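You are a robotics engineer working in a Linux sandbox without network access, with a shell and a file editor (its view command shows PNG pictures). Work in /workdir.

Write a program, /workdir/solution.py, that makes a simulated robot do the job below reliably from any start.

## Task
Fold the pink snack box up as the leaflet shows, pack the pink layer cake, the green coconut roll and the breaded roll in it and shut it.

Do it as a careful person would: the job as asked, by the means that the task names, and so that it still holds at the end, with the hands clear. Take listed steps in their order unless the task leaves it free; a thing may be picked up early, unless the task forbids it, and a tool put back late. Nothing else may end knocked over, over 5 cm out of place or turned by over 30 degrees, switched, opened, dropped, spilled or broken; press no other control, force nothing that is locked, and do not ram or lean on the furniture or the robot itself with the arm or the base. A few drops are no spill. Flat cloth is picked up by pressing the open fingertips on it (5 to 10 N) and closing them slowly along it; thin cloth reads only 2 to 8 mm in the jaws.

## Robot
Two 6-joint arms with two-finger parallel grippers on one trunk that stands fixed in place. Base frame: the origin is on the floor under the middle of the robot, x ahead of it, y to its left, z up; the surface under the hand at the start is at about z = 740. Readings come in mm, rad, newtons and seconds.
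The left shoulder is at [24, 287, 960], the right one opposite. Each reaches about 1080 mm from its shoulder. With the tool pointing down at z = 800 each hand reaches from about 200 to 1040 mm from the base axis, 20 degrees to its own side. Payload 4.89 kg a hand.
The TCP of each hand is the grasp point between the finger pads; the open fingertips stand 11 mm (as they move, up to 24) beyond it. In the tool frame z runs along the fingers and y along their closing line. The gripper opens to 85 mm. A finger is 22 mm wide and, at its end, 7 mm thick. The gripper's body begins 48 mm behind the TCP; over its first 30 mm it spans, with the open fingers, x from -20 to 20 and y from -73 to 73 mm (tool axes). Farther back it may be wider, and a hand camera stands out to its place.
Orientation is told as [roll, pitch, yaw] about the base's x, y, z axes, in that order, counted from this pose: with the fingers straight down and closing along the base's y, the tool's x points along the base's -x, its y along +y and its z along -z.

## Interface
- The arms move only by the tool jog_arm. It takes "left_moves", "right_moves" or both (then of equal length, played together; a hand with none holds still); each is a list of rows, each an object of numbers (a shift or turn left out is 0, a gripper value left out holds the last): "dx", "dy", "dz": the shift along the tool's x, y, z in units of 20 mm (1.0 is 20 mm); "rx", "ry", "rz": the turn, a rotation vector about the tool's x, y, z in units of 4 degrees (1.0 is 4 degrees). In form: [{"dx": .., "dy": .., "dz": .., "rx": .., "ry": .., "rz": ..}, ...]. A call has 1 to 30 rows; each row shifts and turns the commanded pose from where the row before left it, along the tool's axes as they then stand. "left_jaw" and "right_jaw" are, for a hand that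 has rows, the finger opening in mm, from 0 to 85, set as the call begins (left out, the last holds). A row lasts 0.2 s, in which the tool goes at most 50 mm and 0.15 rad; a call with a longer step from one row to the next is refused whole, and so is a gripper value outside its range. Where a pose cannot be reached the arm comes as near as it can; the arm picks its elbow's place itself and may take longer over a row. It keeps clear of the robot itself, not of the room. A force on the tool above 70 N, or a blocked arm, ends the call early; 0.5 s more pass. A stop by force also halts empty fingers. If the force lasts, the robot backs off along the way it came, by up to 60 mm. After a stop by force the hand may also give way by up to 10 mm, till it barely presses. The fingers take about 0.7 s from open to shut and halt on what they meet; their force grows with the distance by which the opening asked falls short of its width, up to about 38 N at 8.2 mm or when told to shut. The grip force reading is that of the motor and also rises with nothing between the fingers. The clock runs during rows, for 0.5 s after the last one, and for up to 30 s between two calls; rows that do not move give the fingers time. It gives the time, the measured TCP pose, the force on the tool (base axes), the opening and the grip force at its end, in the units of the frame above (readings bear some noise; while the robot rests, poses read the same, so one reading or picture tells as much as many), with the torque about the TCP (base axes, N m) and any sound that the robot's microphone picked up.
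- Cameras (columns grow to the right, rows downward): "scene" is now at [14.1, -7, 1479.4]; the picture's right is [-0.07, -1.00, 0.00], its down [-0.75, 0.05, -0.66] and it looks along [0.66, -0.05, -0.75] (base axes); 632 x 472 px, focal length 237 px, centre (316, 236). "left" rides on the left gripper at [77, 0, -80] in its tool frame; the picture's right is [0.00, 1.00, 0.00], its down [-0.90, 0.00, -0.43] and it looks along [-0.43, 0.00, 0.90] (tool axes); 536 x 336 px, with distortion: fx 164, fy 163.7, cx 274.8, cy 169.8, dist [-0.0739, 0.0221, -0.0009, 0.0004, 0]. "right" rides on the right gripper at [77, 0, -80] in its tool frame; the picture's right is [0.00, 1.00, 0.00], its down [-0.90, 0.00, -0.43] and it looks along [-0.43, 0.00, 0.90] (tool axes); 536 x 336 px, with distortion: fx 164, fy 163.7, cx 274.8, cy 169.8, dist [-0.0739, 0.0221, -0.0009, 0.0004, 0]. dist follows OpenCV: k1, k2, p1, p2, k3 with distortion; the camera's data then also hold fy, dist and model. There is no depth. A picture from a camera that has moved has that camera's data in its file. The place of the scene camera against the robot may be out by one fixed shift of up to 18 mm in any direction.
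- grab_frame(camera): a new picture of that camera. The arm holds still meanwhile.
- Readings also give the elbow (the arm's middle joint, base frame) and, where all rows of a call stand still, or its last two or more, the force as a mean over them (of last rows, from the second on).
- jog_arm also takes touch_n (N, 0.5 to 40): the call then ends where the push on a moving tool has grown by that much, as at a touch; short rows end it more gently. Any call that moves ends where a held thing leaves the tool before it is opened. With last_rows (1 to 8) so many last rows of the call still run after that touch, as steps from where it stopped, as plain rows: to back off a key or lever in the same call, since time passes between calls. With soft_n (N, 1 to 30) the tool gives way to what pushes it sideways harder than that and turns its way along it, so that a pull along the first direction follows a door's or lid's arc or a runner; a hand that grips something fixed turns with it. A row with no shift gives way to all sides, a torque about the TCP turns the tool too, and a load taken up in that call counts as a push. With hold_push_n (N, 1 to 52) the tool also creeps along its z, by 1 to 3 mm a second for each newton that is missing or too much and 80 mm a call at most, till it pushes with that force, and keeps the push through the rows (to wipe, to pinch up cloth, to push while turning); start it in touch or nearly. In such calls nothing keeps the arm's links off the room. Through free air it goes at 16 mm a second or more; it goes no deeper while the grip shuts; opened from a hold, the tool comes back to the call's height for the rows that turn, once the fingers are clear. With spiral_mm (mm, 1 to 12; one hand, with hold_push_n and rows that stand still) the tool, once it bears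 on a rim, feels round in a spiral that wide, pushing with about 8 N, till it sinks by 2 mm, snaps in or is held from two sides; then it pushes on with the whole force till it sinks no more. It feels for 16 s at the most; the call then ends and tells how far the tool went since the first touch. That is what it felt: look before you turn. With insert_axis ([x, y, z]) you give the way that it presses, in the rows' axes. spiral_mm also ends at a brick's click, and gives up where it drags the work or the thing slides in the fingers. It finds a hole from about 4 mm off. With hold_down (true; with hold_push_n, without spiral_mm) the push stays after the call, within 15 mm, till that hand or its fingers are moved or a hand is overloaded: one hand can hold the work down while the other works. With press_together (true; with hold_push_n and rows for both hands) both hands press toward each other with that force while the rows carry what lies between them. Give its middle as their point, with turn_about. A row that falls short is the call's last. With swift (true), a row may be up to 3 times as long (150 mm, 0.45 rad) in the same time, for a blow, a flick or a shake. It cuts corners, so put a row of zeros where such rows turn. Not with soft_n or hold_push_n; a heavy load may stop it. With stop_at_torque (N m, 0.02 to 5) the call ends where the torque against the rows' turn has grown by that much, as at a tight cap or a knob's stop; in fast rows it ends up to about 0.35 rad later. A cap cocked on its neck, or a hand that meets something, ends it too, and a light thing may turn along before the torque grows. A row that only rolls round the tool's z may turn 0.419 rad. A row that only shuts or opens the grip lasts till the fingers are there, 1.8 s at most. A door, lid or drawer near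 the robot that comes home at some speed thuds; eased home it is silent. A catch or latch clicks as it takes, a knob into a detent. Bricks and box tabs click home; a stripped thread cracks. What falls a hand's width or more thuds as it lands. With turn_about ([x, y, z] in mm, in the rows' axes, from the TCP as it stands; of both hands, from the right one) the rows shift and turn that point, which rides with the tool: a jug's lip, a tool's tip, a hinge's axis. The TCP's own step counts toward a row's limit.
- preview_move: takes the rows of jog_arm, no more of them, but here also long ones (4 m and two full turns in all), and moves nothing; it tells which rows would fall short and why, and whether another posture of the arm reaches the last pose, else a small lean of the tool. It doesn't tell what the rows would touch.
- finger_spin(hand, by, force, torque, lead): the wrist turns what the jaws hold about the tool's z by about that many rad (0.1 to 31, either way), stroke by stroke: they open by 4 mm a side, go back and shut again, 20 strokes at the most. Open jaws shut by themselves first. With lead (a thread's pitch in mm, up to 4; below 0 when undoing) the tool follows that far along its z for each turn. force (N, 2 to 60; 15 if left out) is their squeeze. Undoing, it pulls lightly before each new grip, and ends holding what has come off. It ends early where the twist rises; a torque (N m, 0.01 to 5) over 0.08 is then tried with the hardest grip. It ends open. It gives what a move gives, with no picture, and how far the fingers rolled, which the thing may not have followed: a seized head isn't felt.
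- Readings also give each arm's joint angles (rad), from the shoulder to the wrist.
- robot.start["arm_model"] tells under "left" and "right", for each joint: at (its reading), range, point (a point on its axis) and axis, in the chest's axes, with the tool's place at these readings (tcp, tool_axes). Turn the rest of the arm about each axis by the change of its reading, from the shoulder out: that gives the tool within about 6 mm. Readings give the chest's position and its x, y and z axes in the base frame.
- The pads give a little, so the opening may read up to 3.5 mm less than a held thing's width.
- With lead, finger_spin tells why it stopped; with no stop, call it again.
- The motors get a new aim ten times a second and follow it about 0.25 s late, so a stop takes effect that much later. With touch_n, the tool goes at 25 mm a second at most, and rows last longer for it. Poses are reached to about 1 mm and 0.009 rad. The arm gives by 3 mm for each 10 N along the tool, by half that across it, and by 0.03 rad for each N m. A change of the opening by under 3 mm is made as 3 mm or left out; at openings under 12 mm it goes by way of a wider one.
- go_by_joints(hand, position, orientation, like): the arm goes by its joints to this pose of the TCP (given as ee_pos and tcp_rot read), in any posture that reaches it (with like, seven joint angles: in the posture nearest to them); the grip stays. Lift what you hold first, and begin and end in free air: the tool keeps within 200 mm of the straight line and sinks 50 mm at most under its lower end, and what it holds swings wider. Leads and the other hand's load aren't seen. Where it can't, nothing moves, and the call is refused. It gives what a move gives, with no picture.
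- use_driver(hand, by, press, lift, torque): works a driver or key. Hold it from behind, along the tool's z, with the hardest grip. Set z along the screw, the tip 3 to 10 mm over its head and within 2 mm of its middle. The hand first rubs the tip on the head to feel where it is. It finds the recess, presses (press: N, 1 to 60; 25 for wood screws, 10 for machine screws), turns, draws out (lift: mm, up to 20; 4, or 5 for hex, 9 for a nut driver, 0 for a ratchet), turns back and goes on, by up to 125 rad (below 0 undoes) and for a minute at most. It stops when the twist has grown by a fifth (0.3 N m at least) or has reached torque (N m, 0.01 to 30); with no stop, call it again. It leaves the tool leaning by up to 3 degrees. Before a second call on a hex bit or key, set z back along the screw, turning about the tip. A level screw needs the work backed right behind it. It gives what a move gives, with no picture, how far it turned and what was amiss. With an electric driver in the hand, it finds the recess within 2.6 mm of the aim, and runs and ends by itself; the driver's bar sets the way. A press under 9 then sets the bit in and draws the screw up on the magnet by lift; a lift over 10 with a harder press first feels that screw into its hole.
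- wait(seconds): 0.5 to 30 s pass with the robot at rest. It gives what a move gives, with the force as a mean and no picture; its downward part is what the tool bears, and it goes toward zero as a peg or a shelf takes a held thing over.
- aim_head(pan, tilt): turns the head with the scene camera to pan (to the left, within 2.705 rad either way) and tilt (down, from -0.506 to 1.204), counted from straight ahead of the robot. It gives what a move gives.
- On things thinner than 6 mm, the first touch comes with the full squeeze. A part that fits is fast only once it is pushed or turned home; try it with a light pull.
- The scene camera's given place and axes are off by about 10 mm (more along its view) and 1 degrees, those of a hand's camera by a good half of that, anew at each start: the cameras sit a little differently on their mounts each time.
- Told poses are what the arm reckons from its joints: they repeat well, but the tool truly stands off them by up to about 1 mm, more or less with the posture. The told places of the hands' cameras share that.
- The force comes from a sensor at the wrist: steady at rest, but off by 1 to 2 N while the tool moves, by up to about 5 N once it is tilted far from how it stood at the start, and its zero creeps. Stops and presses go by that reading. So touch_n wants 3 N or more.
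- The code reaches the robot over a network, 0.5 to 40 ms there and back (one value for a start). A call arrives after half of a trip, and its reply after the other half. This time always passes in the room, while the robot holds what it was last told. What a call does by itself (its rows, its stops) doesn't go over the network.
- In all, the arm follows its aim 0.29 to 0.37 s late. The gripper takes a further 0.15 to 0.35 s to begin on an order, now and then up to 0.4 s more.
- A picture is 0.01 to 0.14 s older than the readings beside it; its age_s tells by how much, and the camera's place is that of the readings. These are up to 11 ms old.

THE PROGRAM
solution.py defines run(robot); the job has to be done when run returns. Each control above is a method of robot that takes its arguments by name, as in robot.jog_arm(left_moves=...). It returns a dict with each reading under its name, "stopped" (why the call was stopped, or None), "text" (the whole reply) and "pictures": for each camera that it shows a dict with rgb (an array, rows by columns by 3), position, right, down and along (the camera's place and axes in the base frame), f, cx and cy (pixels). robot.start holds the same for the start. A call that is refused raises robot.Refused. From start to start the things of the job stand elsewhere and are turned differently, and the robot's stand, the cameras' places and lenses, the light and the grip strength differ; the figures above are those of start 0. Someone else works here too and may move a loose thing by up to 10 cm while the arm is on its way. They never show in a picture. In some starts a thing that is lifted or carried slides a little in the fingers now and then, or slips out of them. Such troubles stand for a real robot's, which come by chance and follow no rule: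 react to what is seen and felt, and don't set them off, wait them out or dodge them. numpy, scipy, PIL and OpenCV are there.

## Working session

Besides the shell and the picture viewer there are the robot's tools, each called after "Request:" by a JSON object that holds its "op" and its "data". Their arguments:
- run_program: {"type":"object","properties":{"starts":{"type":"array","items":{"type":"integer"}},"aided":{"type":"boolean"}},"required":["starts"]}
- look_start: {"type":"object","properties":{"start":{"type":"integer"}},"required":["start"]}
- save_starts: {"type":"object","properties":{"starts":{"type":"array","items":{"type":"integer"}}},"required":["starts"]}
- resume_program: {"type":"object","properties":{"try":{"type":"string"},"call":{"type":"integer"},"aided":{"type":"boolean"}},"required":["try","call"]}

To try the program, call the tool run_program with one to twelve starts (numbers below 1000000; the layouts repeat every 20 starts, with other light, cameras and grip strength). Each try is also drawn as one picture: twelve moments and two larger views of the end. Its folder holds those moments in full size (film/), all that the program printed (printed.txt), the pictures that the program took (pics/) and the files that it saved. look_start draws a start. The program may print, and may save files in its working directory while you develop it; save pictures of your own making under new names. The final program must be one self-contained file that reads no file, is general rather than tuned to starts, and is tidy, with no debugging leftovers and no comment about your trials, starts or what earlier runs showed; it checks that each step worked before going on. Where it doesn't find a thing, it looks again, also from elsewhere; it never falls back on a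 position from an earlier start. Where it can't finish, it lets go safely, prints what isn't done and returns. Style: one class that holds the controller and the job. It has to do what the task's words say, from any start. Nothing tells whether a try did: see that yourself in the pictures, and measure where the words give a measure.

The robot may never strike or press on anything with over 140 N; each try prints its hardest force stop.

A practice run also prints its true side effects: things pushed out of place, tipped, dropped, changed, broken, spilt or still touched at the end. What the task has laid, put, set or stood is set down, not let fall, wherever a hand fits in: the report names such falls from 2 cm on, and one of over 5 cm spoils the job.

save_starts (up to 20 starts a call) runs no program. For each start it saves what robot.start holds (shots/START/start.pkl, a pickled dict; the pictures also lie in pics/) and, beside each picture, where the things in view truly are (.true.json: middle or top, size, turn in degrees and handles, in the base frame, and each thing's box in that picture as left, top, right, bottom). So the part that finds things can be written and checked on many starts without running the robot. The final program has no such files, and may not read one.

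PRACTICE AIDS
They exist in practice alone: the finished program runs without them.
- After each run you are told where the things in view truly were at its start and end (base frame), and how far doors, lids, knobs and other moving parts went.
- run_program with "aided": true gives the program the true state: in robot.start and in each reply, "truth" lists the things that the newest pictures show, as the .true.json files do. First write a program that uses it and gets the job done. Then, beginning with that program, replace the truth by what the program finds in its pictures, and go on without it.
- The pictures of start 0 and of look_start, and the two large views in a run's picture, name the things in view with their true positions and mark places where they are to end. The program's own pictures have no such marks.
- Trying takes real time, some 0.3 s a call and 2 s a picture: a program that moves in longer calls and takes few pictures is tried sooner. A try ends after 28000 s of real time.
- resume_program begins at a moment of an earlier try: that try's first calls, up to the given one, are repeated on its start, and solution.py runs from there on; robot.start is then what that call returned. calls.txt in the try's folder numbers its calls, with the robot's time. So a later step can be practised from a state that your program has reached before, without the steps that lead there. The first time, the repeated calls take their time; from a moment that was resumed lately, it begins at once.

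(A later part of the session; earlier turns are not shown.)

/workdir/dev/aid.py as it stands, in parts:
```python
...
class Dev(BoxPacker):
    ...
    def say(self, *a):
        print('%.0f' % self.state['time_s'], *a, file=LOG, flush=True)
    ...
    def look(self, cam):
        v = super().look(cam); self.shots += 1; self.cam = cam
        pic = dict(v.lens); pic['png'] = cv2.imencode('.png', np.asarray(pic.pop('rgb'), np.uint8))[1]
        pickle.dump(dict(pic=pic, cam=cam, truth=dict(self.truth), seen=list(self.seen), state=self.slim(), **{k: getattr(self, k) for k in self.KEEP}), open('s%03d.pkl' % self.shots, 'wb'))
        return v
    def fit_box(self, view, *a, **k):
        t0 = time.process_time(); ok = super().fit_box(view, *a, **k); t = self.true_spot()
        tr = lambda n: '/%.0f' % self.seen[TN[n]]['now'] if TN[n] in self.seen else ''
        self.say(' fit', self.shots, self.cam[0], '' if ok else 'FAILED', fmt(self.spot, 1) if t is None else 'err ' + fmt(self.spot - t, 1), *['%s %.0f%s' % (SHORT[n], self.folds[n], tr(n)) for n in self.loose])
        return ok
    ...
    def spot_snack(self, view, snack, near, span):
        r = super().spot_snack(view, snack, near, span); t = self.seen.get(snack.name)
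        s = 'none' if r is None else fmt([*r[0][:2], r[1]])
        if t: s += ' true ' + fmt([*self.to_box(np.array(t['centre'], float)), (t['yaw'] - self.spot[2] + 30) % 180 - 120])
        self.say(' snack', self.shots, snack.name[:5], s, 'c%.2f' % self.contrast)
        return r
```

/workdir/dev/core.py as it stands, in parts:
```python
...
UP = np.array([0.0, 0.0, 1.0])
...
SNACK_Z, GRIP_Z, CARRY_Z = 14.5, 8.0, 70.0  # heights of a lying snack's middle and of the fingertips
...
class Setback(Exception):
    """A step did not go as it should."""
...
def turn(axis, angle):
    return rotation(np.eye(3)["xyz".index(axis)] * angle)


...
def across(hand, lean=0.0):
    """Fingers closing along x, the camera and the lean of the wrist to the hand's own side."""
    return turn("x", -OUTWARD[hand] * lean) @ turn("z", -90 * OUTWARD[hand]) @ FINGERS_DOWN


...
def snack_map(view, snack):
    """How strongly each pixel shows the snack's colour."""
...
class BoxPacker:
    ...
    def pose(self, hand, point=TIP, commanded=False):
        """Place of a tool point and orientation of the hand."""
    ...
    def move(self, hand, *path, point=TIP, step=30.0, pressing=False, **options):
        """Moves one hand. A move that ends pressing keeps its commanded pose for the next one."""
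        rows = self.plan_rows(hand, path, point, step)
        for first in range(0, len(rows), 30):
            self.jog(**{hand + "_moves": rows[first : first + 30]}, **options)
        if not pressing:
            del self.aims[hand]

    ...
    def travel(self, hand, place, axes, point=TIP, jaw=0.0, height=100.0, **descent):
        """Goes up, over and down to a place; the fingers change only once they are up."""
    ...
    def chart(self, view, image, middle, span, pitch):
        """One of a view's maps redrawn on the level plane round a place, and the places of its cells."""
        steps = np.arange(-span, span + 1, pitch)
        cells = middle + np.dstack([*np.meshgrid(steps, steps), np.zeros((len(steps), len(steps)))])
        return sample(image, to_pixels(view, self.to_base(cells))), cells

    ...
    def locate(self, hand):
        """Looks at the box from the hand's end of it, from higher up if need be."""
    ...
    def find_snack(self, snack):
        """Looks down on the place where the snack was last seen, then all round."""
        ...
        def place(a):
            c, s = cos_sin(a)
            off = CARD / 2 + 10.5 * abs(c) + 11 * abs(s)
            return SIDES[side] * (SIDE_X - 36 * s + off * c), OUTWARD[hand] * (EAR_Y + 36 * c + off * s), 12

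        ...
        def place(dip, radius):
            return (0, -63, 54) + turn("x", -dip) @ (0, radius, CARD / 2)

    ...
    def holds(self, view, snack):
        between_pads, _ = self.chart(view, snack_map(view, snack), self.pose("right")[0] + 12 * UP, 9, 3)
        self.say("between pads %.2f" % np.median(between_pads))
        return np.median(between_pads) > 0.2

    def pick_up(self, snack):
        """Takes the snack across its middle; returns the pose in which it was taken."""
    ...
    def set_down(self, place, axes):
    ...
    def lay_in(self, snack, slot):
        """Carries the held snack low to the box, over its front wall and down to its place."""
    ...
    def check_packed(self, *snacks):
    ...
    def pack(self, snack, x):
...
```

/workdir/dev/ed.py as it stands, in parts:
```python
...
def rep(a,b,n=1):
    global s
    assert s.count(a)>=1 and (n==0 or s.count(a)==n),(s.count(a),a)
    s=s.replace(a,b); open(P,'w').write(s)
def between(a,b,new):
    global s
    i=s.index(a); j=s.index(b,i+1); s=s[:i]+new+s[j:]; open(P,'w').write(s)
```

```bash
cd /workdir; sed -n 420,860p dev/core.py
```

```text
                hulls.append(cv2.convexHull(pixels.astype(np.float32))[:, 0])
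        return view._replace(pink=view.pink * (1 - fill(view.pink.shape, hulls)))

    def chart(self, view, image, middle, span, pitch):
        """One of a view's maps redrawn on the level plane round a place, and the places of its cells."""
        steps = np.arange(-span, span + 1, pitch)
        cells = middle + np.dstack([*np.meshgrid(steps, steps), np.zeros((len(steps), len(steps)))])
        return sample(image, to_pixels(view, self.to_base(cells))), cells

    def search_box(self, view):
        """The spot where the box's shape covers the most pink, and how well it covers there."""
        eye = self.to_box(view.place)
        outlines = [self.to_box(outline) for outline in box_outlines(self.spot, self.folds, view.place)]
        shadows = [eye + (outline - eye) * eye[2] / np.maximum(eye[2] - outline[:, 2:], 80) for outline in outlines]
        chart, cells = self.chart(view, view.pink, np.zeros(3), 480, 4)
        angles = np.arange(-60, 61, 3)
        cover = np.array([stencil_mean(chart, shadows, angle, 4) for angle in angles])
        best, row, column = np.unravel_index(cover.argmax(), cover.shape)
        return np.array([*self.to_base(cells[row, column])[:2], self.spot[2] + angles[best]]), cover.max()

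    def fit_box(self, view):
        """Brings the box's spot and loose folds up to date; tells whether the view bears them out."""
        fits = []
        for spot in (self.spot, self.search_box(view)[0]):
            folds = self.folds
            fits.append(fit_edges([view], spot, folds, self.loose))
            for name in self.loose * 2:
                trials = [{**folds, name: angle} for angle in (folds[name], *range(0, 110, 6))]
                folds = max(trials, key=lambda trial: overlap(view, spot, trial))
            if folds != self.folds:
                fits.append(fit_edges([view], spot, folds, self.loose))
        merits = [overlap(view, spot, folds) + 2 * agreeing for spot, folds, _, agreeing in fits]
        merits[0] += 100  # what was expected stands unless something else is clearly better
        self.merits = merits
        spot, folds, _, agreeing = fits[np.argmax(merits)]
        inside = view.pink[silhouette(view, spot, folds) > 0]
        if agreeing < 40 or inside.sum() < 0.8 * np.abs(inside).sum():
            return False
        self.spot, self.folds = spot, folds
        return True

    def locate(self, hand):
        """Looks at the box from the hand's end of it, from higher up if need be."""
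        lookout = np.array([0, -70, 125])
        if hand == "left":
            lookout = np.array([0, 205, 235] if self.folds["back wall"] else [0, 185, 160])
        for aside, higher in ((0, 0), (0, 0), (-60, 60), (0, 0), (40, 130), (0, 0)):
            self.travel(hand, lookout + (aside, 0, higher), across(hand, 15))
            before = self.spot
            if self.fit_box(self.look(hand)) and np.abs(self.spot - before).max() < 20:
                return
        raise Setback("the box is not to be seen")

    def find_blank(self):
        for y in (100, -50, 250):
            self.spot = np.array([620.0, y, 0.0])
            self.travel("left", (0, 0, 260), along("left"))
            self.spot, cover = self.search_box(self.look("left"))
            if cover > 0.55:
                return
        raise Setback("the flat box is not to be seen")

    def calibrate(self, hand):
        """Learns a camera's colours and its seat on its mount from several views of the flat blank."""
        self.stand_by(OTHER[hand])
        middle = np.array([0, 30 + 30 * OUTWARD[hand], 130])
        views = []
        for axes in (across(hand), along(hand, 25), turn("z", 70 * OUTWARD[hand]) @ along(hand), along(hand, -10)):
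            self.travel(hand, middle, axes)
            views.append(self.look(hand))
        spot = self.search_box(views[-1])[0]
        card = np.vstack([view.rgb[silhouette(view, spot, self.folds) * view.pink > 0.5] for view in views])
        if len(card) < 10000:
            raise Setback("the flat box is not where it was")
        self.balance[hand] = self.balance[hand] * CARD_RGB / np.median(card, axis=0)
        views = [make_view(view.lens, self.balance[hand]) for view in views]
        spot, _, mount, agreeing = fit_edges(views, spot, self.folds, free_mount=True)
        if agreeing < 100 * len(views):
            raise Setback("the views of the flat box do not agree")
        self.spot, self.mounts[hand] = spot, mount

    def find_table_edge(self):
        """The x of the table's brown near edge beside the box, and the edge's turn."""
        square = self.axes.T
        self.travel("left", square @ (-260, 60, 150), square @ turn("y", -15) @ along("left"))
        view = self.look("left")
        brown = np.clip(view.hue @ np.float32([0, 1, -1]), 0, 0.15)
        steps, angles = np.arange(-320.0, 0), np.arange(-10, 11)
        cells = np.dstack(np.broadcast_arrays(steps, np.arange(-250.0, 250, 4)[:, None], 0))
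        lines = [sample(brown, to_pixels(view, self.origin + cells @ turn("z", a).T)).mean(axis=0) for a in angles]
        drops = np.array(lines)[:, :-6] - np.array(lines)[:, 6:]
        best, step = np.unravel_index(drops.argmax(), drops.shape)
        if drops.max() < 0.02:
            raise Setback("the table's edge is not to be seen")
        return self.spot[0] + steps[step + 3], angles[best]

    def spot_snack(self, view, snack, near, span):
        """The snack's place and turn, if it lies within the span of a place at its own height."""
        chart, cells = self.chart(view, snack_map(view, snack), near + snack.rise * UP, span + 50, 1.5)
        body = np.array([(-1, -1), (1, -1), (1, 1), (-1, 1)]) * (snack.width / 2, snack.length / 2)
        flank = body * (0.15, 0.9) + (snack.width / 2 + 6, 0)
        angles = np.arange(-118, 61, 3)
        contrast = []
        for angle in angles:
            inside, *flanks = [stencil_mean(chart, [shape], angle, 1.5) for shape in (body, flank, -flank)]
            contrast.append((inside - np.maximum(*flanks)) * (np.abs(cells - near).max(axis=2) <= span))
        best, row, column = np.unravel_index(np.argmax(contrast), np.shape(contrast))
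        self.contrast = np.max(contrast)
        if np.max(contrast) < 0.17:
            return None
        self.snack_places[snack] = self.to_base(cells[row, column])
        return cells[row, column], angles[best]

    def find_snack(self, snack):
        """Looks down on the place where the snack was last seen, then all round."""
        around = [(0, -280), (0, -120), (0, 0), (120, -280), (-120, -280), (0, -430), (120, -100)]
        places = [self.axes.T @ (x, y, 0) for x, y in around]
        if snack in self.snack_places:
            places.insert(0, self.to_box(self.snack_places[snack]))
        for x, y, _ in places:
            self.travel("right", (x, min(y + 60, 20), 125), across("right"), jaw=50)
            found = self.spot_snack(self.look("right"), snack, (x, y, SNACK_Z), 130)
            if found:
                return found
        raise Setback(f"the {snack.name} is not to be seen")

    def survey(self):
        """Finds the things and picks a spot near the table's edge with room for the hands all round."""
        self.find_blank()
        self.calibrate("left")
        edge, angle = self.find_table_edge()
        self.calibrate("right")
        for snack in SNACKS:
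            self.find_snack(snack)
        dish = np.median([place[1] for place in self.snack_places.values()])
        self.work_spot = np.array([edge + 105, dish + 275, angle])

    # ------------------------------------------------------------------ folding

    def slide_to_work_spot(self):
        """Shifts the flat blank with a fingertip of each hand standing in two opposite notches of it."""
        for limits in ((10, 8, 4), (10, 8, 4), (12, 10, 5), (14, 12, 6)):
            self.locate("right")
            if np.all(np.abs(self.work_spot - self.spot) < limits):
                return
            shift, spin = self.to_box((*self.work_spot[:2], TABLE_Z)), self.work_spot[2] - self.spot[2]
            shift[0] += np.clip(shift[0], -6, 6)  # the play in the notches
            side = 1 if spin < 8 else -1
            notches = {"left": np.array([side * 121.5, 134, 0.6]), "right": np.array([side * -91.5, -136, 0.6])}
            order = {}
            for hand, notch in notches.items():
                self.travel(hand, notch + 6 * UP, across(hand), touch_n=8)
                self.move(hand, notch, step=2)
                self.log("notch", hand)
                turns = [(share, turn("z", share * spin)) for share in sweep(0, 1, 0.04)]
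                path = [(share * shift + turned @ notch, turned @ across(hand)) for share, turned in turns]
                order[hand + "_moves"] = self.plan_rows(hand, path, TIP, 45)
            self.jog(**order, touch_n=12)
            self.log("slid", "left")
            self.let_go()
        raise Setback("the box would not slide")

    def hold_down(self, hand, y, lean, load):
        """Has one hand hold the card against the table and the other look where it then lies."""
        place = np.array([0, y, CARD])
        for _ in range(4):
            if self.holder == hand and np.linalg.norm(self.pose(hand, HEEL)[0] - place) < 8:
                self.bear(hand, load)
                return
            self.let_go()
            if any(self.folds.values()):
                self.locate("right")
            else:
                self.slide_to_work_spot()
            self.press_on(hand, place, lean, load, HEEL)
            self.holder = hand
            self.locate(OTHER[hand])
        raise Setback("the box would not be held")

    def hold_rim(self, lean, load):
        """Holds the box by the front wall's outer top edge, the fingertip reaching in over it."""
        place, point = np.array([0, -WALL_Y - CARD / 2, RIM_Z]), TOE + (9, 0, 0)
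        self.let_go()
        self.locate("right")
        self.press_on("right", place, lean, load, point)
        self.holder = "right"
        if self.has_moved("left", 9):
            raise Setback("the finger is not on the box's rim")

    def has_moved(self, hand, margin):
        """Looks at the box again, and keeps its known spot unless it is out by more than the margin."""
        spot = self.spot
        self.locate(hand)
        moved = np.abs(self.spot - spot).max() > margin
        self.spot = self.spot if moved else spot
        return moved

    def expect(self, folds):
        """Notes the angles at which the folds now in hand should come to rest."""
        self.loose = tuple(folds)
        self.folds = {**self.folds, **folds}

    def check_fold(self, hand, least, *names):
        """Checks that the folds add up to at least an angle."""
        self.has_moved(hand, 4)
        angle = sum(self.folds[name] for name in names)
        if angle < least:
            raise Setback(f"the {names[-1]} stands at {angle:.0f} degrees")

    def pry_up(self, hand, crease, out, length, axes, squeeze):
        """Gets a finger's flank under the edge of a flat panel.

        The flank presses on the edge and rises with it, which leaves the edge standing off the
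        table; then it takes the edge again from lower down. Returns the tool point that touches
        and the function that gives its place for a fold angle and a distance from the crease.
        """
        point = TOE if axes[:, 0] @ out > 0 else HEEL

        def arc(angle, radius):
            c, s = cos_sin(angle)
            return crease + (radius * c + CARD / 2 * s) * out + (radius * s - CARD / 2 * c + 0.5) * UP

        clear = arc(0, length + 9) + 2 * UP
        self.travel(hand, clear + 4 * UP, axes, point)
        self.wait(0.5)
        self.zero_force(hand)
        self.bear(self.holder, self.force(self.holder)[2], 0.4 * squeeze * out)
        for level in (-3, 1.6, -3, 2):  # every other go stays above the table, whose edge may be in the way
            radius = length - squeeze / ARM_STIFFNESS
            inward = [arc(0, distance) + level * UP for distance in (length + 5, radius)]
            self.move(hand, *inward, point=point, step=2, pressing=True)
            push = self.force(hand) @ out
            radius -= np.clip((squeeze - push) / ARM_STIFFNESS, -2, 4)
            self.move(hand, *[arc(a, radius) for a in sweep(2, 34, 2)], point=point, pressing=True)
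            self.wait(1)
            self.log("pried %.0f" % push, hand, point)
            slipped = push > 4 and self.force(hand) @ out < 2.5
            self.move(hand, arc(34, length), (*clear[:2], arc(34, length)[2]), clear, point=point, step=5)
            if not slipped:
                break
            squeeze += 2
        return point, arc

    def fold_panel(self, hand, name, offset, length, angle, dwell):
        """Folds a flat panel over to an angle, holds it there and lets it spring back."""
        panel, rest, radius = PANELS[name], 0.58 * angle, length - 7.5
        axes = along(hand) if panel.out[0] else across(hand)
        self.expect({name: rest})
        self.travel(hand, 60 * panel.out * (1, 0, 0) + (0, 300 if hand == "left" else -100, 110), axes)
        point, arc = self.pry_up(hand, panel.crease + (0, offset, 0), panel.out, length, axes, 17)
        self.move(hand, *[arc(a, radius) for a in sweep(2, angle, 5)], point=point, step=4, pressing=True)
        self.wait(dwell)
        self.log("creased", hand, point)
        self.move(hand, *[arc(a, radius) for a in sweep(angle, rest - 18, 9)], point=point)
        self.travel(hand, 60 * panel.out * (1, 0, 0) + (0, 300 if hand == "left" else -100, 110), axes)
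        self.check_fold(hand, rest - 12, name)

    def fold_side(self, side):
        self.hold_down("left", 15, 40, 32)
        self.fold_panel("right", side + " side", -12, WALL, 153, 8)

    def sweep_ear(self, hand, side, angle):
        """Sweeps the ear on the hand's end of a standing side round its crease."""

        def place(a):
            c, s = cos_sin(a)
            off = CARD / 2 + 10.5 * abs(c) + 11 * abs(s)
            return SIDES[side] * (SIDE_X - 36 * s + off * c), OUTWARD[hand] * (EAR_Y + 36 * c + off * s), 12

        self.travel(hand, place(-30), across(hand))
        self.move(hand, *map(place, sweep(-15, angle, 7)), pressing=True)
        self.wait(5)
        self.log("ear", hand)
        self.move(hand, *map(place, sweep(angle, 0.58 * angle - 14, 9)))

    def fold_front_ear(self, side):
        """Folds the ear in, then pushes its side square so that the front wall can roll over both."""
        self.hold_down("left", 15, 40, 32)
        self.expect({side + " front ear": 90, side + " side": 89})
        self.sweep_ear("right", side, 156)
        square_up = ((120, -90), (120, -50), (SIDE_X + 11, -50), (120, -50))
        self.move("right", *[(SIDES[side] * x, y, 30) for x, y in square_up], step=8)
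        self.check_fold("right", 40, side + " front ear")

    def lift_front_wall(self):
        """Bends the front strip up by its far edge, so that a finger can get under the wall itself."""
        self.hold_down("left", 15, 40, 32)
        self.expect({"front wall": 27, "wall top": 30})
        panel, length = PANELS["front wall"], WALL + WALL_TOP + INNER_WALL
        _, arc = self.pry_up("right", panel.crease, panel.out, length, across("right"), 14)
        rise = [arc(a, length - np.interp(a, [0, 30, 72, 88], [6.5, 8, 14, 18])) for a in sweep(1, 88, 3)]
        self.move("right", *rise, point=TOE, step=6, pressing=True)
        self.wait(3)
        self.log("lifted", "right", TOE)
        self.move("right", (0, -150, 75), point=TOE, step=8)
        self.check_fold("right", 15, "front wall")

    def roll_front_wall(self):
        """Stands the front wall up and rolls its inner half over the ears, down into the box."""
        self.hold_down("left", 15, 40, 32)
        self.expect({"front wall": 90, "wall top": 90, "inner wall": 90})
        self.clicks = 0
        self.travel("right", (0, -165, 22), across("right"), TOE)
        self.move("right", ((0, -128, 12), across("right", 22)), point=TOE, step=8)
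        stand = [(0, -WALL_Y, 0) + turn("x", -angle) @ (0, -42, 0) for angle in sweep(15, 90, 7)]
        self.move("right", *stand, (stand[-1], across("right")), point=TOE, step=6, pressing=True)
        self.wait(3)
        self.log("raised", "right", TOE)

        def place(dip, radius):
            return (0, -63, 54) + turn("x", -dip) @ (0, radius, CARD / 2)

        self.move("right", *[place(dip, 42) for dip in sweep(-95, -40, 6)], point=TOE, step=5, pressing=True)
        for dip in (-20, -4):
            self.move("right", place(dip, 40), point=TOE, step=3, pressing=True)
        self.log("level", "right", TOE)
        for dip, radius in ((-3, 42), (5, 41), (15, 41), (30, 43), (50, 48), (62, 50)):
            self.move("right", place(dip, radius), point=HEEL, step=2, pressing=True)
            self.log("dip%d" % dip, "right", HEEL)
        self.tuck_tabs(0)
        self.check_fold("right", 78, "front wall")

    def tuck_tabs(self, x):
        """Pushes the inner wall's foot up to the slots and presses the wall down into them."""
        self.bear("left", 40, (0, 8, 0))
        for y, z in ((-46, 8), (-54, 8), (-60, 11), (-65, 19), (-65, 5)):
            self.move("right", (x, y, z), point=HEEL, step=2, pressing=True)
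            self.log("in", "right", HEEL)
        self.move("right", (x, -56, 10), (x, -45, 16), point=HEEL, step=3)
        self.bear("left", 32)
        self.press_on("right", np.array([x, -63, RIM_Z]), 0, 42, TIP)
        self.wait(1)
        self.log("seated", "right")
        self.ease_off("right")

    def lock_front_wall(self):
        """Goes over the tabs again unless both have been heard to click."""
        for x in (0, TAB_X, -TAB_X):
            if self.clicks < 2:
                self.hold_down("left", 15, 40, 32)
                self.travel("right", (x, -32, 8), across("right"), HEEL, touch_n=10)
                self.tuck_tabs(x)
        if self.clicks < 2:
            raise Setback("the tabs did not click home")
        self.folds.update({name: 90 for name in PANELS if self.folds[name]})
        self.loose = ()

    def fold_back_ear(self, side):
        self.hold_down("right", 0, 35, 20)
        self.expect({side + " back ear": 95})
        self.sweep_ear("left", side, 160)
        self.check_fold("left", 40, side + " back ear")

    def fold_wing(self, side):
        self.hold_down("right", 160, 36, 32)
        self.fold_panel("left", side + " wing", 200, FLAP, 160, 6)

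    def fold_flap(self):
        """Creases the flap only part of the way: its spring against the front wall keeps the lid shut."""
        self.hold_down("right", 160, 36, 32)
        self.fold_panel("left", "flap", 0, FLAP, 113, 2)

    def lift_lid(self):
        """Hooks a finger under the slanting flap and bends the lid up enough to reach beneath it."""
        self.hold_rim(20, 22)
        self.expect({"lid": 16})

        def arc(angle, radius):
            return (0, LID_Y, CARD / 2) + turn("x", angle) @ (0, radius, 7.5)

        self.travel("left", arc(0, LID + 27), across("left", 22), TOE)
        rise = [arc(a, LID - 1 - self.setbacks) for a in sweep(0, 40, 2)]
        self.move("left", *rise, point=TOE, step=7, pressing=True)
        self.wait(5)
        self.log("lifted", "left", TOE)
        self.move("left", *[arc(a, LID + 36 - a) for a in sweep(36, 8, 4)], (0, 290, 30), point=TOE)
        self.check_fold("left", 11, "lid")

    def raise_back_wall(self):
        """Swings the lid up till the back wall stands, then lets it lean back out of the way."""
        if self.holder != "right":
            self.hold_rim(20, 22)
        self.expect({"back wall": 45, "lid": 20})
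        flank = turn("x", 55) @ (0, 25, 0)
        self.travel("left", (0, 280, 15), across("left", 35), TOE)
        self.move("left", (0, 222, 15), point=TOE, step=8, touch_n=12)
        lift = [on_lid(wall, lid, LID) - flank for wall, lid in ((0, 22), (0, 32), (10, 35), (20, 35))]
        swing = [on_lid(wall, 36, 98) for wall in sweep(30, 90, 12)]
        self.move("left", *lift, *swing, point=TOE, step=5, pressing=True)
        self.wait(5)
        self.log("up", "left", TOE)
        back = [on_lid(wall, lid, 98) for wall, lid in ((75, 34), (60, 28), (48, 22), (36, 16))]
        self.move("left", *back, (0, 250, 110), point=TOE, step=8)
        self.check_fold("left", 45, "back wall", "lid")
        self.loose = ()
        self.let_go()

    # ------------------------------------------------------------------ packing

    def set_jaw(self, opening):
        self.take_reply(self.robot.jog_arm(right_moves=[{}], right_jaw=float(opening)))

    def grip_gently(self, snack):
        """Closes half a millimetre at a time till the snack is felt: any tighter and it keeps a dent."""
        for opening in np.arange(snack.width - 1 - 0.3 * self.slips[snack], 18, -0.5):
            self.set_jaw(opening)
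            for _ in range(4):
                if self.state["right_gripper_width"] > opening + 0.45:
                    self.set_jaw(opening + 5)
                    self.set_jaw(opening)
            squeezes = []
            for _ in range(6):
                self.wait(0.5)
                squeezes.append(self.state["right_finger_force"])
            self.say("grip", opening, self.state["right_gripper_width"], "%.2f" % np.mean(squeezes))
            if np.mean(squeezes) > 0.3:
                return
            self.set_jaw(opening + 4)
        raise Setback("the fingers met nothing")

    def holds(self, view, snack):
        between_pads, _ = self.chart(view, snack_map(view, snack), self.pose("right")[0] + 12 * UP, 9, 3)
        self.say("between pads %.2f" % np.median(between_pads))
        return np.median(between_pads) > 0.2

    def pick_up(self, snack):
        """Takes the snack across its middle; returns the pose in which it was taken."""
        place, angle = self.find_snack(snack)
        for _ in range(4):
            by_box = np.all(np.abs(place[:2]) < (SIDE_X + 40, WALL_Y + 20))
            over, axes = (*place[:2], 85 if by_box else 38), turn("z", angle) @ across("right")
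            self.travel("right", over, axes, jaw=snack.width + (10 if by_box else 22), height=over[2])
            aimed = place
            place, angle = self.spot_snack(self.look("right"), snack, (*place[:2], SNACK_Z), 40) or self.find_snack(snack)
            if np.linalg.norm((place - aimed)[:2]) < 6:
                break
        else:
            raise Setback(f"the {snack.name} does not keep its place")
        grasp = (*place[:2], GRIP_Z), turn("z", angle) @ across("right")
        self.move("right", ((*place[:2], over[2] - 4), grasp[1]), grasp, step=4, touch_n=4)
        self.grip_gently(snack)
```

```bash
cd /workdir; sed -n 860,1400p dev/core.py; cat dev/aid.py dev/full dev/rs dev/pr dev/ed.py
```

```text
        self.grip_gently(snack)
        return grasp

    def set_down(self, place, axes):
        self.move("right", ((*place[:2], self.pose("right")[0][2]), axes), step=15)
        try:
            self.move("right", (*place[:2], GRIP_Z + 1), step=4, touch_n=4)
        except Setback:
            if self.pose("right")[0][2] > 18:
                raise
        self.log("down", "right")
        self.set_jaw(self.state["right_gripper_width"] + 7)
        self.move("right", (*place[:2], 70), step=12)

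    def lay_in(self, snack, slot):
        """Carries the held snack low to the box, over its front wall and down to its place."""
        here = self.pose("right")[0]
        self.move("right", (*here[:2], 20), (*here[:2], 36), step=6)
        if here[1] < -125:
            self.move("right", ((slot[0], -125, 36), across("right")), step=18)
        self.move("right", (*self.pose("right")[0][:2], CARRY_Z), ((*slot[:2], CARRY_Z), across("right")), step=18)
        view = self.look("right")
        if not self.fit_box(view):
            raise Setback("the box is not under the hand")
        if not self.holds(view, snack):
            raise Setback(f"the {snack.name} is not in the fingers")
        tips = self.pose("right")[0]
        seat, _ = self.spot_snack(view, snack, tips + (SNACK_Z - GRIP_Z) * UP, 20) or (tips, 0)
        # The lean keeps the outer finger's knuckle off the side wall.
        self.set_down(slot - (0, seat[1] - tips[1], 0), turn("y", -slot[0] / 8) @ across("right"))

    def check_packed(self, *snacks):
        self.travel("right", (0, 20, 100), across("right"), jaw=85)
        view = self.look("right")
        self.fit_box(view)
        for snack in snacks:
            place, angle = self.spot_snack(view, snack, (0, 0, SNACK_Z), 70) or self.find_snack(snack)
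            extent = np.abs(turn("z", angle)) @ (snack.width / 2, snack.length / 2, 0)
            if np.any((np.abs(place - (0, 4, 0)) + extent)[:2] > (76, 53)):
                raise Setback(f"the {snack.name} does not lie well inside the box")

    def pack(self, snack, x):
        self.locate("right")
        grasp = self.pick_up(snack)
        taken_at = self.to_base(grasp[0]), self.axes @ grasp[1]
        try:
            self.lay_in(snack, np.array([x, 5.0, 0.0]))
        except Setback:
            if self.holds(self.look("right"), snack):
                self.move("right", (*self.pose("right")[0][:2], CARRY_Z), step=12)
                self.set_down(self.to_box(taken_at[0]), self.axes.T @ taken_at[1])
            self.snack_places[snack] = taken_at[0]
            raise
        self.check_packed(snack)

    # ------------------------------------------------------------------ shutting

    def shut_lid(self):
        """The left hand lowers the lid while the right one tucks its flap in behind the front wall."""
        self.hold_rim(35, 15)
        self.expect({"back wall": 89, "lid": 91, "flap": 88})
        self.travel("left", on_lid(32, 14, 60) + (0, 90, 0), across("left", 35), TOE, height=130)
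        swing = ((38, 18, 60), (50, 23, 60), (62, 28, 55), (74, 33, 50), (88, 38, 50), (88, 48, 50), (88, 57, 50))
        self.move("left", *[on_lid(*stage) for stage in swing], point=TOE, step=5, pressing=True)
        self.log("swung", "left", TOE)
        self.holder = "left"
        self.move("right", self.pose("right")[0], self.pose("right")[0] + (0, -10, 5), step=4)
        self.move("right", (0, -105, 60), ((0, -105, 58), across("right")), point=TOE, step=10)
        self.move("left", on_lid(88, 74, 28), point=HEEL, step=3, pressing=True)
        self.log("low", "left", HEEL)
        self.move("right", (0, -50, 56), (0, -50, 50), point=TOE, step=3, pressing=True)
        self.log("push", "right", TOE)
        self.move("left", on_lid(85, 84, 28), point=HEEL, step=1, pressing=True)
        self.log("lower", "left", HEEL)
        self.move("right", ((0, -50, 56), across("right", 18)), point=TOE, step=1, pressing=True)
        self.log("lean", "right", TOE)
        self.move("left", on_lid(85, 102, 28), on_lid(85, 92, 28), point=HEEL, step=1, pressing=True)
        self.log("shut", "left", HEEL)
        self.move("right", (0, -50, 62), (0, -80, 62), point=TOE, step=3)
        self.wait(4)
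        self.log("free", "left", HEEL)
        self.ease_off("left")
        self.check_fold("right", 163, "back wall", "lid")
        self.stand_by("right")
        self.travel("left", (0, -25, RIM_Z + 25), across("left", 20), HEEL)
        self.move("left", (0, -25, RIM_Z), point=HEEL, step=3, pressing=True)
        self.wait(6)
        self.log("press", "left", HEEL)
        self.let_go()
        self.wait(10)
        self.check_fold("right", 172, "back wall", "lid")

    # ------------------------------------------------------------------ the job

    def attempt(self, step, *arguments):
        """Does a step, beginning it afresh after each setback."""
        for self.setbacks in range(5):
            try:
                if self.setbacks:
                    self.let_go()
                return step(*arguments)
            except Setback as setback:
                self.say("SETBACK", step.__name__, setback)
                if self.setbacks == 4:
                    raise setback

    def fold_box(self):
        self.attempt(self.survey)
        for side in ("far", "near"):
            self.attempt(self.fold_side, side)
        for side in ("near", "far"):
            self.attempt(self.fold_front_ear, side)
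        for step in (self.lift_front_wall, self.roll_front_wall, self.lock_front_wall):
            self.attempt(step)
        for step in (self.fold_back_ear, self.fold_wing):
            for side in ("near", "far"):
                self.attempt(step, side)
        for step in (self.fold_flap, self.lift_lid, self.raise_back_wall):
            self.attempt(step)

    def pack_snacks(self):
        row = sorted(SNACKS, key=lambda snack: self.snack_places[snack][0])
        for snack in SNACKS:
            self.attempt(self.pack, snack, 48.0 * (row.index(snack) - 1))
        self.attempt(self.check_packed, *SNACKS)

    def shut_box(self):
        self.attempt(self.shut_lid)

    def run(self):
        stages = {"folding the box": self.fold_box, "packing it": self.pack_snacks, "shutting it": self.shut_box}
        for done, stage in enumerate(stages.values()):
            try:
                stage()
            except Setback as setback:
                print(f"Not done: {', '.join(list(stages)[done:])} ({setback}).")
                try:
                    self.let_go()
                except Setback as stop:
                    print(f"The hands could not be cleared ({stop}).")
                return
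        print("The box is folded, packed and shut.")


def run(robot):
    BoxPacker(robot).run()


# ---- development aids
import pickle, time, base64
np.set_printoptions(precision=1, suppress=True, linewidth=200)
LOG = open('log.txt', 'w'); CALLS = open('all.txt', 'w')
TN = {n: 'pink snack box ' + n.replace('near', 'left').replace('far', 'right').replace('wing', 'lid wing').replace('flap', 'lid flap') for n in PANELS}
SHORT = {n: ''.join(w[0] for w in n.split()).upper() if ' ' in n else n.upper()[:3] for n in PANELS}
SHORT.update({'far wing': 'FWG', 'near wing': 'NWG'})
def fmt(v, p=0): return ','.join('%.*f' % (p, x) for x in v)
class Proxy:
    def __init__(self, robot, dev, first): self.r, self.dev, self.n = robot, dev, first
    def __getattr__(self, name):
        a = getattr(self.r, name)
        if name in ('start', 'Refused'): return a
        def call(**k):
            self.n += 1
            r = a(**k); self.dev.note(r)
            return r
        return call
class Dev(BoxPacker):
    KEEP = ('aims', 'tare', 'mounts', 'balance', 'spot', 'work_spot', 'folds', 'loose', 'holder', 'clicks')
    def __init__(self, robot, saved=None):
        self.truth = {}; self.told = {}; self.seen = {}; self.shots = 0
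        super().__init__(Proxy(robot, self, 0))
        if saved:
            saved = pickle.loads(base64.b64decode(saved))
            self.robot.n = saved.pop('n'); places = saved.pop('snack_places')
            self.snack_places = {s: places[s.name] for s in SNACKS if s.name in places}
            self.state = saved.pop('state'); self.__dict__.update(saved)
        self.note(robot.start)
    def note(self, r):
        t = r.get('truth') or []
        if isinstance(t, dict): t = t['things']
        self.seen = {x['name']: x for x in t}
        self.truth.update(self.seen)
    def slim(self): return {k: v for k, v in self.state.items() if k not in ('pictures', 'truth')}
    def attempt(self, step, *a):
        d = {k: getattr(self, k) for k in self.KEEP}
        d.update(n=self.robot.n, state=self.slim(), snack_places={s.name: p for s, p in self.snack_places.items()})
        pickle.dump(d, open('at%d.pkl' % self.robot.n, 'wb'))
        self.say('==', step.__name__, *[getattr(x, 'name', x) for x in a], 'call', self.robot.n)
        return super().attempt(step, *a)
    def take_reply(self, r):
        super().take_reply(r)
        print(self.robot.n, '%.1f' % r['time_s'], *['%s %s e%s f%s' % (h[0], self.pose(h)[0], self.pose(h)[0] - self.pose(h, commanded=True)[0], self.force(h)) for h in ('left', 'right')], r['right_gripper_width'], r['right_finger_force'], file=CALLS, flush=True)
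        odd = [l for l in r['text'].split('\n') if l and not l.startswith(('time_s', 'left', 'right', 'chest', 'head', 'stops so far'))]
        if odd: self.say('TEXT', str(odd)[:150])
    def say(self, *a):
        print('%.0f' % self.state['time_s'], *a, file=LOG, flush=True)
    def true_spot(self):
        b = self.seen.get('pink snack box')
        return np.array([*b['centre'][:2], b['yaw']]) if b else None
    def angles(self):
        out = []
        for n, s in SHORT.items():
            x = self.seen.get(TN[n])
            if x and abs(x['now'] - self.told.get(s, 0)) > 1.5:
                self.told[s] = x['now']; out.append('%s=%.0f' % (s, x['now']))
        b = self.true_spot()
        if b is not None:
            v = '(%s)' % fmt(b)
            if v != self.told.get('box'): out.append(v)
            self.told['box'] = v
        return ' '.join(out)
    def log(self, tag, hand, point=TIP):
        self.say(' .', tag, fmt(self.pose(hand, point)[0], 1), 'L', fmt(self.force('left')), 'R', fmt(self.force('right')), self.angles())
    def look(self, cam):
        v = super().look(cam); self.shots += 1; self.cam = cam
        pic = dict(v.lens); pic['png'] = cv2.imencode('.png', np.asarray(pic.pop('rgb'), np.uint8))[1]
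        pickle.dump(dict(pic=pic, cam=cam, truth=dict(self.truth), seen=list(self.seen), state=self.slim(), **{k: getattr(self, k) for k in self.KEEP}), open('s%03d.pkl' % self.shots, 'wb'))
        return v
    def fit_box(self, view, *a, **k):
        t0 = time.process_time(); ok = super().fit_box(view, *a, **k); t = self.true_spot()
        tr = lambda n: '/%.0f' % self.seen[TN[n]]['now'] if TN[n] in self.seen else ''
        self.say(' fit', self.shots, self.cam[0], '' if ok else 'FAILED', fmt(self.spot, 1) if t is None else 'err ' + fmt(self.spot - t, 1), *['%s %.0f%s' % (SHORT[n], self.folds[n], tr(n)) for n in self.loose])
        return ok
    def calibrate(self, hand):
        super().calibrate(hand); t = self.true_spot()
        self.say(' cal', hand, fmt(self.spot, 1) if t is None else 'err ' + fmt(self.spot - t, 1), 'mount', fmt(self.mounts[hand], 1), 'bal', fmt(self.balance[hand], 2))
    def find_table_edge(self):
        r = super().find_table_edge(); self.say(' edge', self.shots, fmt(r)); return r
    def spot_snack(self, view, snack, near, span):
        r = super().spot_snack(view, snack, near, span); t = self.seen.get(snack.name)
        s = 'none' if r is None else fmt([*r[0][:2], r[1]])
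        if t: s += ' true ' + fmt([*self.to_box(np.array(t['centre'], float)), (t['yaw'] - self.spot[2] + 30) % 180 - 120])
        self.say(' snack', self.shots, snack.name[:5], s, 'c%.2f' % self.contrast)
        return r
#!/bin/bash
cd /workdir; printf 'def run(robot):\n    Dev(robot).run()\n' | dev/mk
#!/bin/bash
# rs RUNDIR CALL  (body of run on stdin)
cd /workdir; { echo "def run(robot):"; echo "    b = Dev(robot, '$(base64 -w0 runs/$1/at$2.pkl)')"; sed 's/^/    /'; } | dev/mk
#!/bin/bash
d=$(ls -d /workdir/runs/* | tail -${1:-1} | head -1); echo $d; cut -c1-${2:-200} $d/log.txt | sed 's/\.0,/,/g; s/  */ /g'
P='/workdir/dev/core.py'
s=open(P).read()
def rep(a,b,n=1):
    global s
    assert s.count(a)>=1 and (n==0 or s.count(a)==n),(s.count(a),a)
    s=s.replace(a,b); open(P,'w').write(s)
def between(a,b,new):
    global s
    i=s.index(a); j=s.index(b,i+1); s=s[:i]+new+s[j:]; open(P,'w').write(s)
```

```bash
cd /workdir/dev; cat mk; python3 - <<'E'
from ed import *
rep("agreeing < 40 or","agreeing < 22 or")
rep("agreeing < 100 * len(views)","agreeing < 60 * len(views)")
between("    def holds(self, view, snack):","    def pick_up(",'''    def holds(self, view, snack):
        between_pads, _ = self.chart(view, snack_map(view, snack), self.pose("right")[0] + 12 * UP, 9, 3)
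        self.say("between pads %.2f" % np.median(between_pads))
        return np.median(between_pads) > 0.2

    def check_held(self, view, snack):
        if not self.holds(view, snack):
            self.slips[snack] += 1
            raise Setback(f"the {snack.name} is not in the fingers")

''')
between("    def lay_in(self, snack, slot):","    def check_packed(",'''    def lay_in(self, snack, slot):
        """Carries the held snack low to the box, over its front wall and down to its place."""
        here = self.pose("right")[0]
        self.move("right", (*here[:2], 20), (*here[:2], 36), step=6)
        if here[1] < -125:
            self.move("right", ((slot[0], -125, 36), across("right")), step=18)
            self.check_held(self.look("right"), snack)
        self.move("right", (*self.pose("right")[0][:2], CARRY_Z), ((*slot[:2], CARRY_Z), across("right")), step=18)
        view = self.look("right")
        self.check_held(view, snack)
        if not self.fit_box(view):
            raise Setback("the box is not under the hand")
        tips = self.pose("right")[0]
        seat, _ = self.spot_snack(view, snack, tips + (SNACK_Z - GRIP_Z) * UP, 20) or (tips, 0)
        # The lean keeps the outer finger's knuckle off the side wall.
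        self.set_down(slot - (0, seat[1] - tips[1], 0), turn("y", -slot[0] / 8) @ across("right"))

''')
E
sed -i "s/'holder', 'clicks')/'holder', 'clicks')/" aid.py; cat /tmp/b.py; ls /workdir/runs | tail -8; cd /workdir; dev/pr 3 170 | tail -120
```

```text
#!/bin/bash
cd /workdir; cat dev/core.py dev/aid.py - > solution.py; python3 -m py_compile solution.py
import sys,re; sys.path.insert(0,'/workdir/dev')
from off import *
acc={}
for run in ('057_start0','058_start14','059_start3','059_start5','059_start8','059_start15'):
    stage=''
    for l in open(f'/workdir/runs/{run}/log.txt'):
        w=l.split()
        if w[1]=='==': stage=w[2]
        if w[1]=='fit':
            d,b,v=shot(run,int(w[2])); ts,tf=truth(d)
            s,f,_,n=fit_edges([v],ts+(1,1,0),b.folds,b.loose)
            acc.setdefault((stage,d['cam'],int(round(b.pose(d['cam'])[0][2]/25))*25),[]).append([*(s-ts),n])
for k,v in acc.items():
    v=np.array(v); print(k,len(v),'min',v.min(0),'med',np.median(v,0),'max',v.max(0))
058_start14
058_start5
059_start15
059_start3
059_start5
059_start8
060_start15
061_start15
315 == roll_front_wall call 147
329 . raised -0.2,-67.6,42.0 L -0,-0,32 R -1,-3,0 FW=90 WT=9 IW=1
337 . level -0.2,-22.6,60.2 L -0,-0,32 R -2,1,3 WT=69 IW=12
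340 . dip-3 -0.6,-20.6,59.3 L -0,-0,32 R 0,-1,2 WT=75 IW=9 FFE=91
341 . dip5 0.1,-21.5,53.8 L -0,-0,32 R 1,1,2 WT=81 FS=89
343 . dip15 -0.3,-22.3,46.8 L -0,-0,32 R -1,1,2 WT=90
344 . dip30 -0.2,-24.2,36.4 L -0,-0,32 R 1,1,5 WT=98 IW=16
347 . dip50 0.2,-30.1,21.7 L 0,-0,32 R 1,2,5 IW=38
349 . dip62 -0.3,-37.2,12.7 L 0,-0,32 R -1,2,3 IW=53
352 . in 0,-43.4,10.4 L -1,-7,40 R -1,8,3 FW=89 IW=62
353 . in -0.3,-47.6,10.6 L -1,-7,40 R 2,19,3 WT=85 IW=80
354 . in -0.1,-54.6,11.4 L -1,-8,40 R 2,16,0 WT=71 IW=103 (602,17,1)
356 . in -1.3,-59.2,15.4 L -2,-8,40 R 2,19,-5 IW=110
358 TEXT ['heard: click, click']
358 . in -0.7,-59.4,13.7 L -1,-8,39 R -3,15,16 WT=81 IW=99
373 . seated 0.5,-62.2,51.9 L 2,1,31 R -1,-0,41 FW=90 WT=93 IW=86
377 fit 24 r err 0.2,0.6,-0.5 FW 86/89 WT 90/93 IW 90/86
377 == lock_front_wall call 183
377 == fold_back_ear near call 183
390 fit 25 r err 0.1,-1.3,-0.7
401 fit 26 l err -0.1,-0.1,-0.3
416 . ear -59.7,34.7,11.6 L 1,-0,0 R 0,0,21 NBE=162
422 fit 27 l err 0.4,0.5,-0.2 NBE 95/95
422 == fold_back_ear far call 206
438 . ear 60.7,34.6,12.4 L -1,0,0 R -0,-1,21 FBE=163 NBE=95
445 fit 28 l err 0.1,-0,-0.3 FBE 95/96
445 == fold_wing near call 214
455 fit 29 r err 0.3,1.2,-0.6 FBE 95/96
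471 fit 30 l err -0,0.2,-0.3 FBE 95/96
491 . pried 18 -116.8,200,19.7 L -12,-2,3 R 8,1,32 FBE=96 NWG=34
509 . creased -50.1,199.6,14.7 L -1,0,2 R 7,1,32 NWG=160
520 fit 31 l err -0.3,-0.1,-0.3 NWG 94/94
520 == fold_wing far call 250
540 . pried 14 117.5,200.4,21.5 L 15,1,4 R -6,-1,34 FWG=31 NWG=94 (602,18,1)
558 . creased 49.7,200.2,14.2 L 2,0,1 R -6,-1,33 FWG=160
569 fit 32 l err -0.3,-0.9,-0.3 FWG 95/95
569 == fold_flap call 270
586 . pried 22 -0.5,276.1,21.3 L -1,15,4 R -0,-6,33 FLA=30 FWG=95 (602,17,1)
598 . creased -0.4,228.8,33.8 L 2,3,2 R -1,-6,33 FLA=111 (602,18,1)
605 fit 33 l err -0.3,-0,-0.2 FLA 62/61
605 == lift_lid call 289
618 fit 34 r err 0.3,0.2,-0.4 FLA 62/61
628 fit 35 l err 0.2,-0.4,-0.1 FLA 61/61
644 . lifted 0.1,205.8,85.8 L 1,5,3 R -1,-1,22 LID=39 FLA=95 (602,17,1)
649 fit 36 l err -0.2,-3,-0.1 LID 21/18
649 == raise_back_wall call 312
674 . up -0.2,10.5,132.7 L 0,2,0 R -0,-1,21 BW=90 LID=37 FLA=61
686 fit 37 l err 0.3,2.3,-0.1 BW 48/46 LID 20
695 == pack pink layer cake -48.0 call 327
697 fit 38 r err 0.4,-1.6,-0.2
700 snack 39 pink -15,-272,-7 true -15,-273,14,-6 c1.03
704 snack 40 pink -15,-272,-7 true -15,-273,14,-6 c0.89
712 grip 31 31.1 [1.2, 1.1, 1, 0.9]
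719 fit 41 r err 0.2,-0.7,-0.3
719 between pads 0.68
719 snack 41 pink -47,4,-4 true -48,2,76,0 c0.81
724 . down -47.5,5.4,9.1 L -0,0,0 R -1,-1,-0 BW=46 (602,18,1)
730 fit 42 r err 0.2,-0.3,-0.3
730 snack 42 pink -48,6,-1 true -47,4,13,-1 c0.93
730 == pack green coconut roll 0.0 call 350
734 fit 43 r err 0.6,-0.2,-0.6
736 snack 44 green 61,-276,-1 true 61,-276,15,-1 c0.59
739 snack 45 green 61,-275,-1 true 61,-276,15,-1 c0.48
747 grip 29 28.7 [0.7, 1.7, 0.5, 0.7]
754 fit 46 r err -0,-0.3,-0.3
754 between pads 0.54
754 snack 46 green 1,6,-4 true 0,4,76,0 c0.59
759 . down -0.3,4.3,9.1 L -0,-0,-0 R -2,-0,0 LID=21
765 fit 47 r err -0.1,-0.1,-0.2
765 snack 47 green 0,3,-1 true 0,3,14,0 c0.64
765 == pack breaded roll 48.0 call 374
768 fit 48 r err 0.6,-0.1,-0.4
771 snack 49 bread 136,-278,-1 true 136,-279,15,2 c1.05
774 snack 50 bread 136,-278,-1 true 136,-279,15,2 c0.87
778 TEXT ['stopped in row 1 (right hand): the held thing left the tool; the commanded pose is now the measured one']
778 SETBACK pack stopped in row 1 (right hand): the held thing left the tool; the commanded pose is now the measured one
784 fit 51 r err 0.8,0.5,-0.5
787 snack 52 bread 136,-280,-1 true 137,-281,15,-1 c0.96
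790 snack 53 bread 136,-279,-1 true 137,-281,15,-1 c0.89
798 grip 31 30.8 [0.4, 0.6, 0.2, 0.4]
805 fit 54 r err -0.1,-0.3,-0.3
805 between pads 0.00
805 between pads 0.00
805 SETBACK pack the breaded roll is not in the fingers
811 fit 56 r err 0.9,-1.5,-0.3
815 snack 57 bread 134,-279,-1 true 135,-279,15,-2 c0.93
818 snack 58 bread 135,-277,-1 true 135,-279,15,-2 c0.81
826 grip 31 31.1 [0, 0.1, 0.1, 0.1]
833 grip 30 30.4 [1, 0.4, 0.9, 0.1]
840 fit 59 r err -0.2,-0.3,-0.2
840 between pads 0.61
840 snack 59 bread 50,3,-4 true 49,3,77,0 c0.67
845 . down 48.2,6,9.1 L 1,0,0 R -1,-0,1 
851 fit 60 r err -0.1,-0.1,-0.3
851 snack 60 bread 48,6,-1 true 48,5,14,-1 c0.79
851 == check_packed pink layer cake green coconut roll breaded roll call 435
853 fit 61 r err -0,-0.2,-0.3
853 snack 61 pink -50,4,-1 true -48,4,13,0 c0.94
853 snack 61 green 0,3,-1 true -1,3,14,0 c0.65
853 snack 61 bread 48,6,-1 true 48,5,14,-1 c0.81
853 == shut_lid call 437
861 fit 62 r err 0.3,0.4,-0.6
873 fit 63 l err -0,2.7,-0.2
887 . swung 0.6,27.8,83.0 L 1,2,2 R -0,-1,13 BW=91 LID=51
892 . low 0.6,42.8,65.4 L -0,2,4 R -1,-1,0 LID=60
897 . push 0.1,-52.2,57.1 L -1,5,9 R -2,-3,7 LID=56 FLA=91 (603,18,1)
900 . shut 1.2,43.7,66.3 L -7,4,31 R -1,-3,5 
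907 . free 1.4,43.4,61.5 L -2,5,20 R 1,-4,0 BW=88 LID=71 FLA=33
911 fit 64 r err 0.1,-0.9,-0.9 BW 88/89 LID 55/55 FLA 47/49
911 SETBACK shut_lid the lid stands at 144 degrees
922 fit 65 r err 0.3,0.6,-0.9 BW 46 LID 55/39 FLA 47/50
934 fit 66 l err 0.4,5.4,-0.2 BW 55/50 LID 34 FLA 70/50
949 . swung 1,28.6,79.0 L -0,1,3 R 0,-2,13 BW=86 LID=63 FLA=50 (603,15,1)
954 . low 1.3,43.4,60.6 L 0,1,4 R -0,-1,0 LID=76
959 . push -1,-51.8,57.2 L -2,3,11 R -2,-3,7 BW=88 LID=68 FLA=104
962 . shut 1.3,44,56.7 L -4,2,19 R -1,-5,6 BW=87 LID=84 FBE=89 NBE=89
970 . free 1.4,43.6,51.3 L -1,1,6 R -1,-1,1 LID=95 FLA=84
973 fit 67 r err 0.3,0.5,-1.1 BW 89/88 LID 90/95 FLA 88/84
989 . press 0.8,-24.4,50.8 L 0,0,-0 R -1,-1,0 (604,16,1)
1009 fit 68 r err -0.1,0.8,-0.9 BW 90 LID 88/95 FLA 88/84
```

```bash
cd /workdir/dev; python3 - <<'E'
from ed import *
rep('''    def pack(self, snack, x):
        self.locate("right")
''','''    def pack(self, snack, x):
        self.locate("right")
        if self.setbacks >= 3 and self.lies_inside(snack, *self.find_snack(snack)):
            return
''')
between("    def check_packed(self, *snacks):","    def pack(self",'''    @staticmethod
    def lies_inside(snack, place, angle):
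        extent = np.abs(turn("z", angle)) @ (snack.width / 2, snack.length / 2, 0)
        return np.all((np.abs(place - (0, 4, 0)) + extent)[:2] < (76, 53))

    def check_packed(self, *snacks):
        self.travel("right", (0, 20, 100), across("right"), jaw=85)
        view = self.look("right")
        self.fit_box(view)
        for snack in snacks:
            found = self.spot_snack(view, snack, (0, 0, SNACK_Z), 70) or self.find_snack(snack)
            if not self.lies_inside(snack, *found):
                raise Setback(f"the {snack.name} does not lie well inside the box")

''')
E
cd /workdir; dev/full
```

```text
(no output)
```

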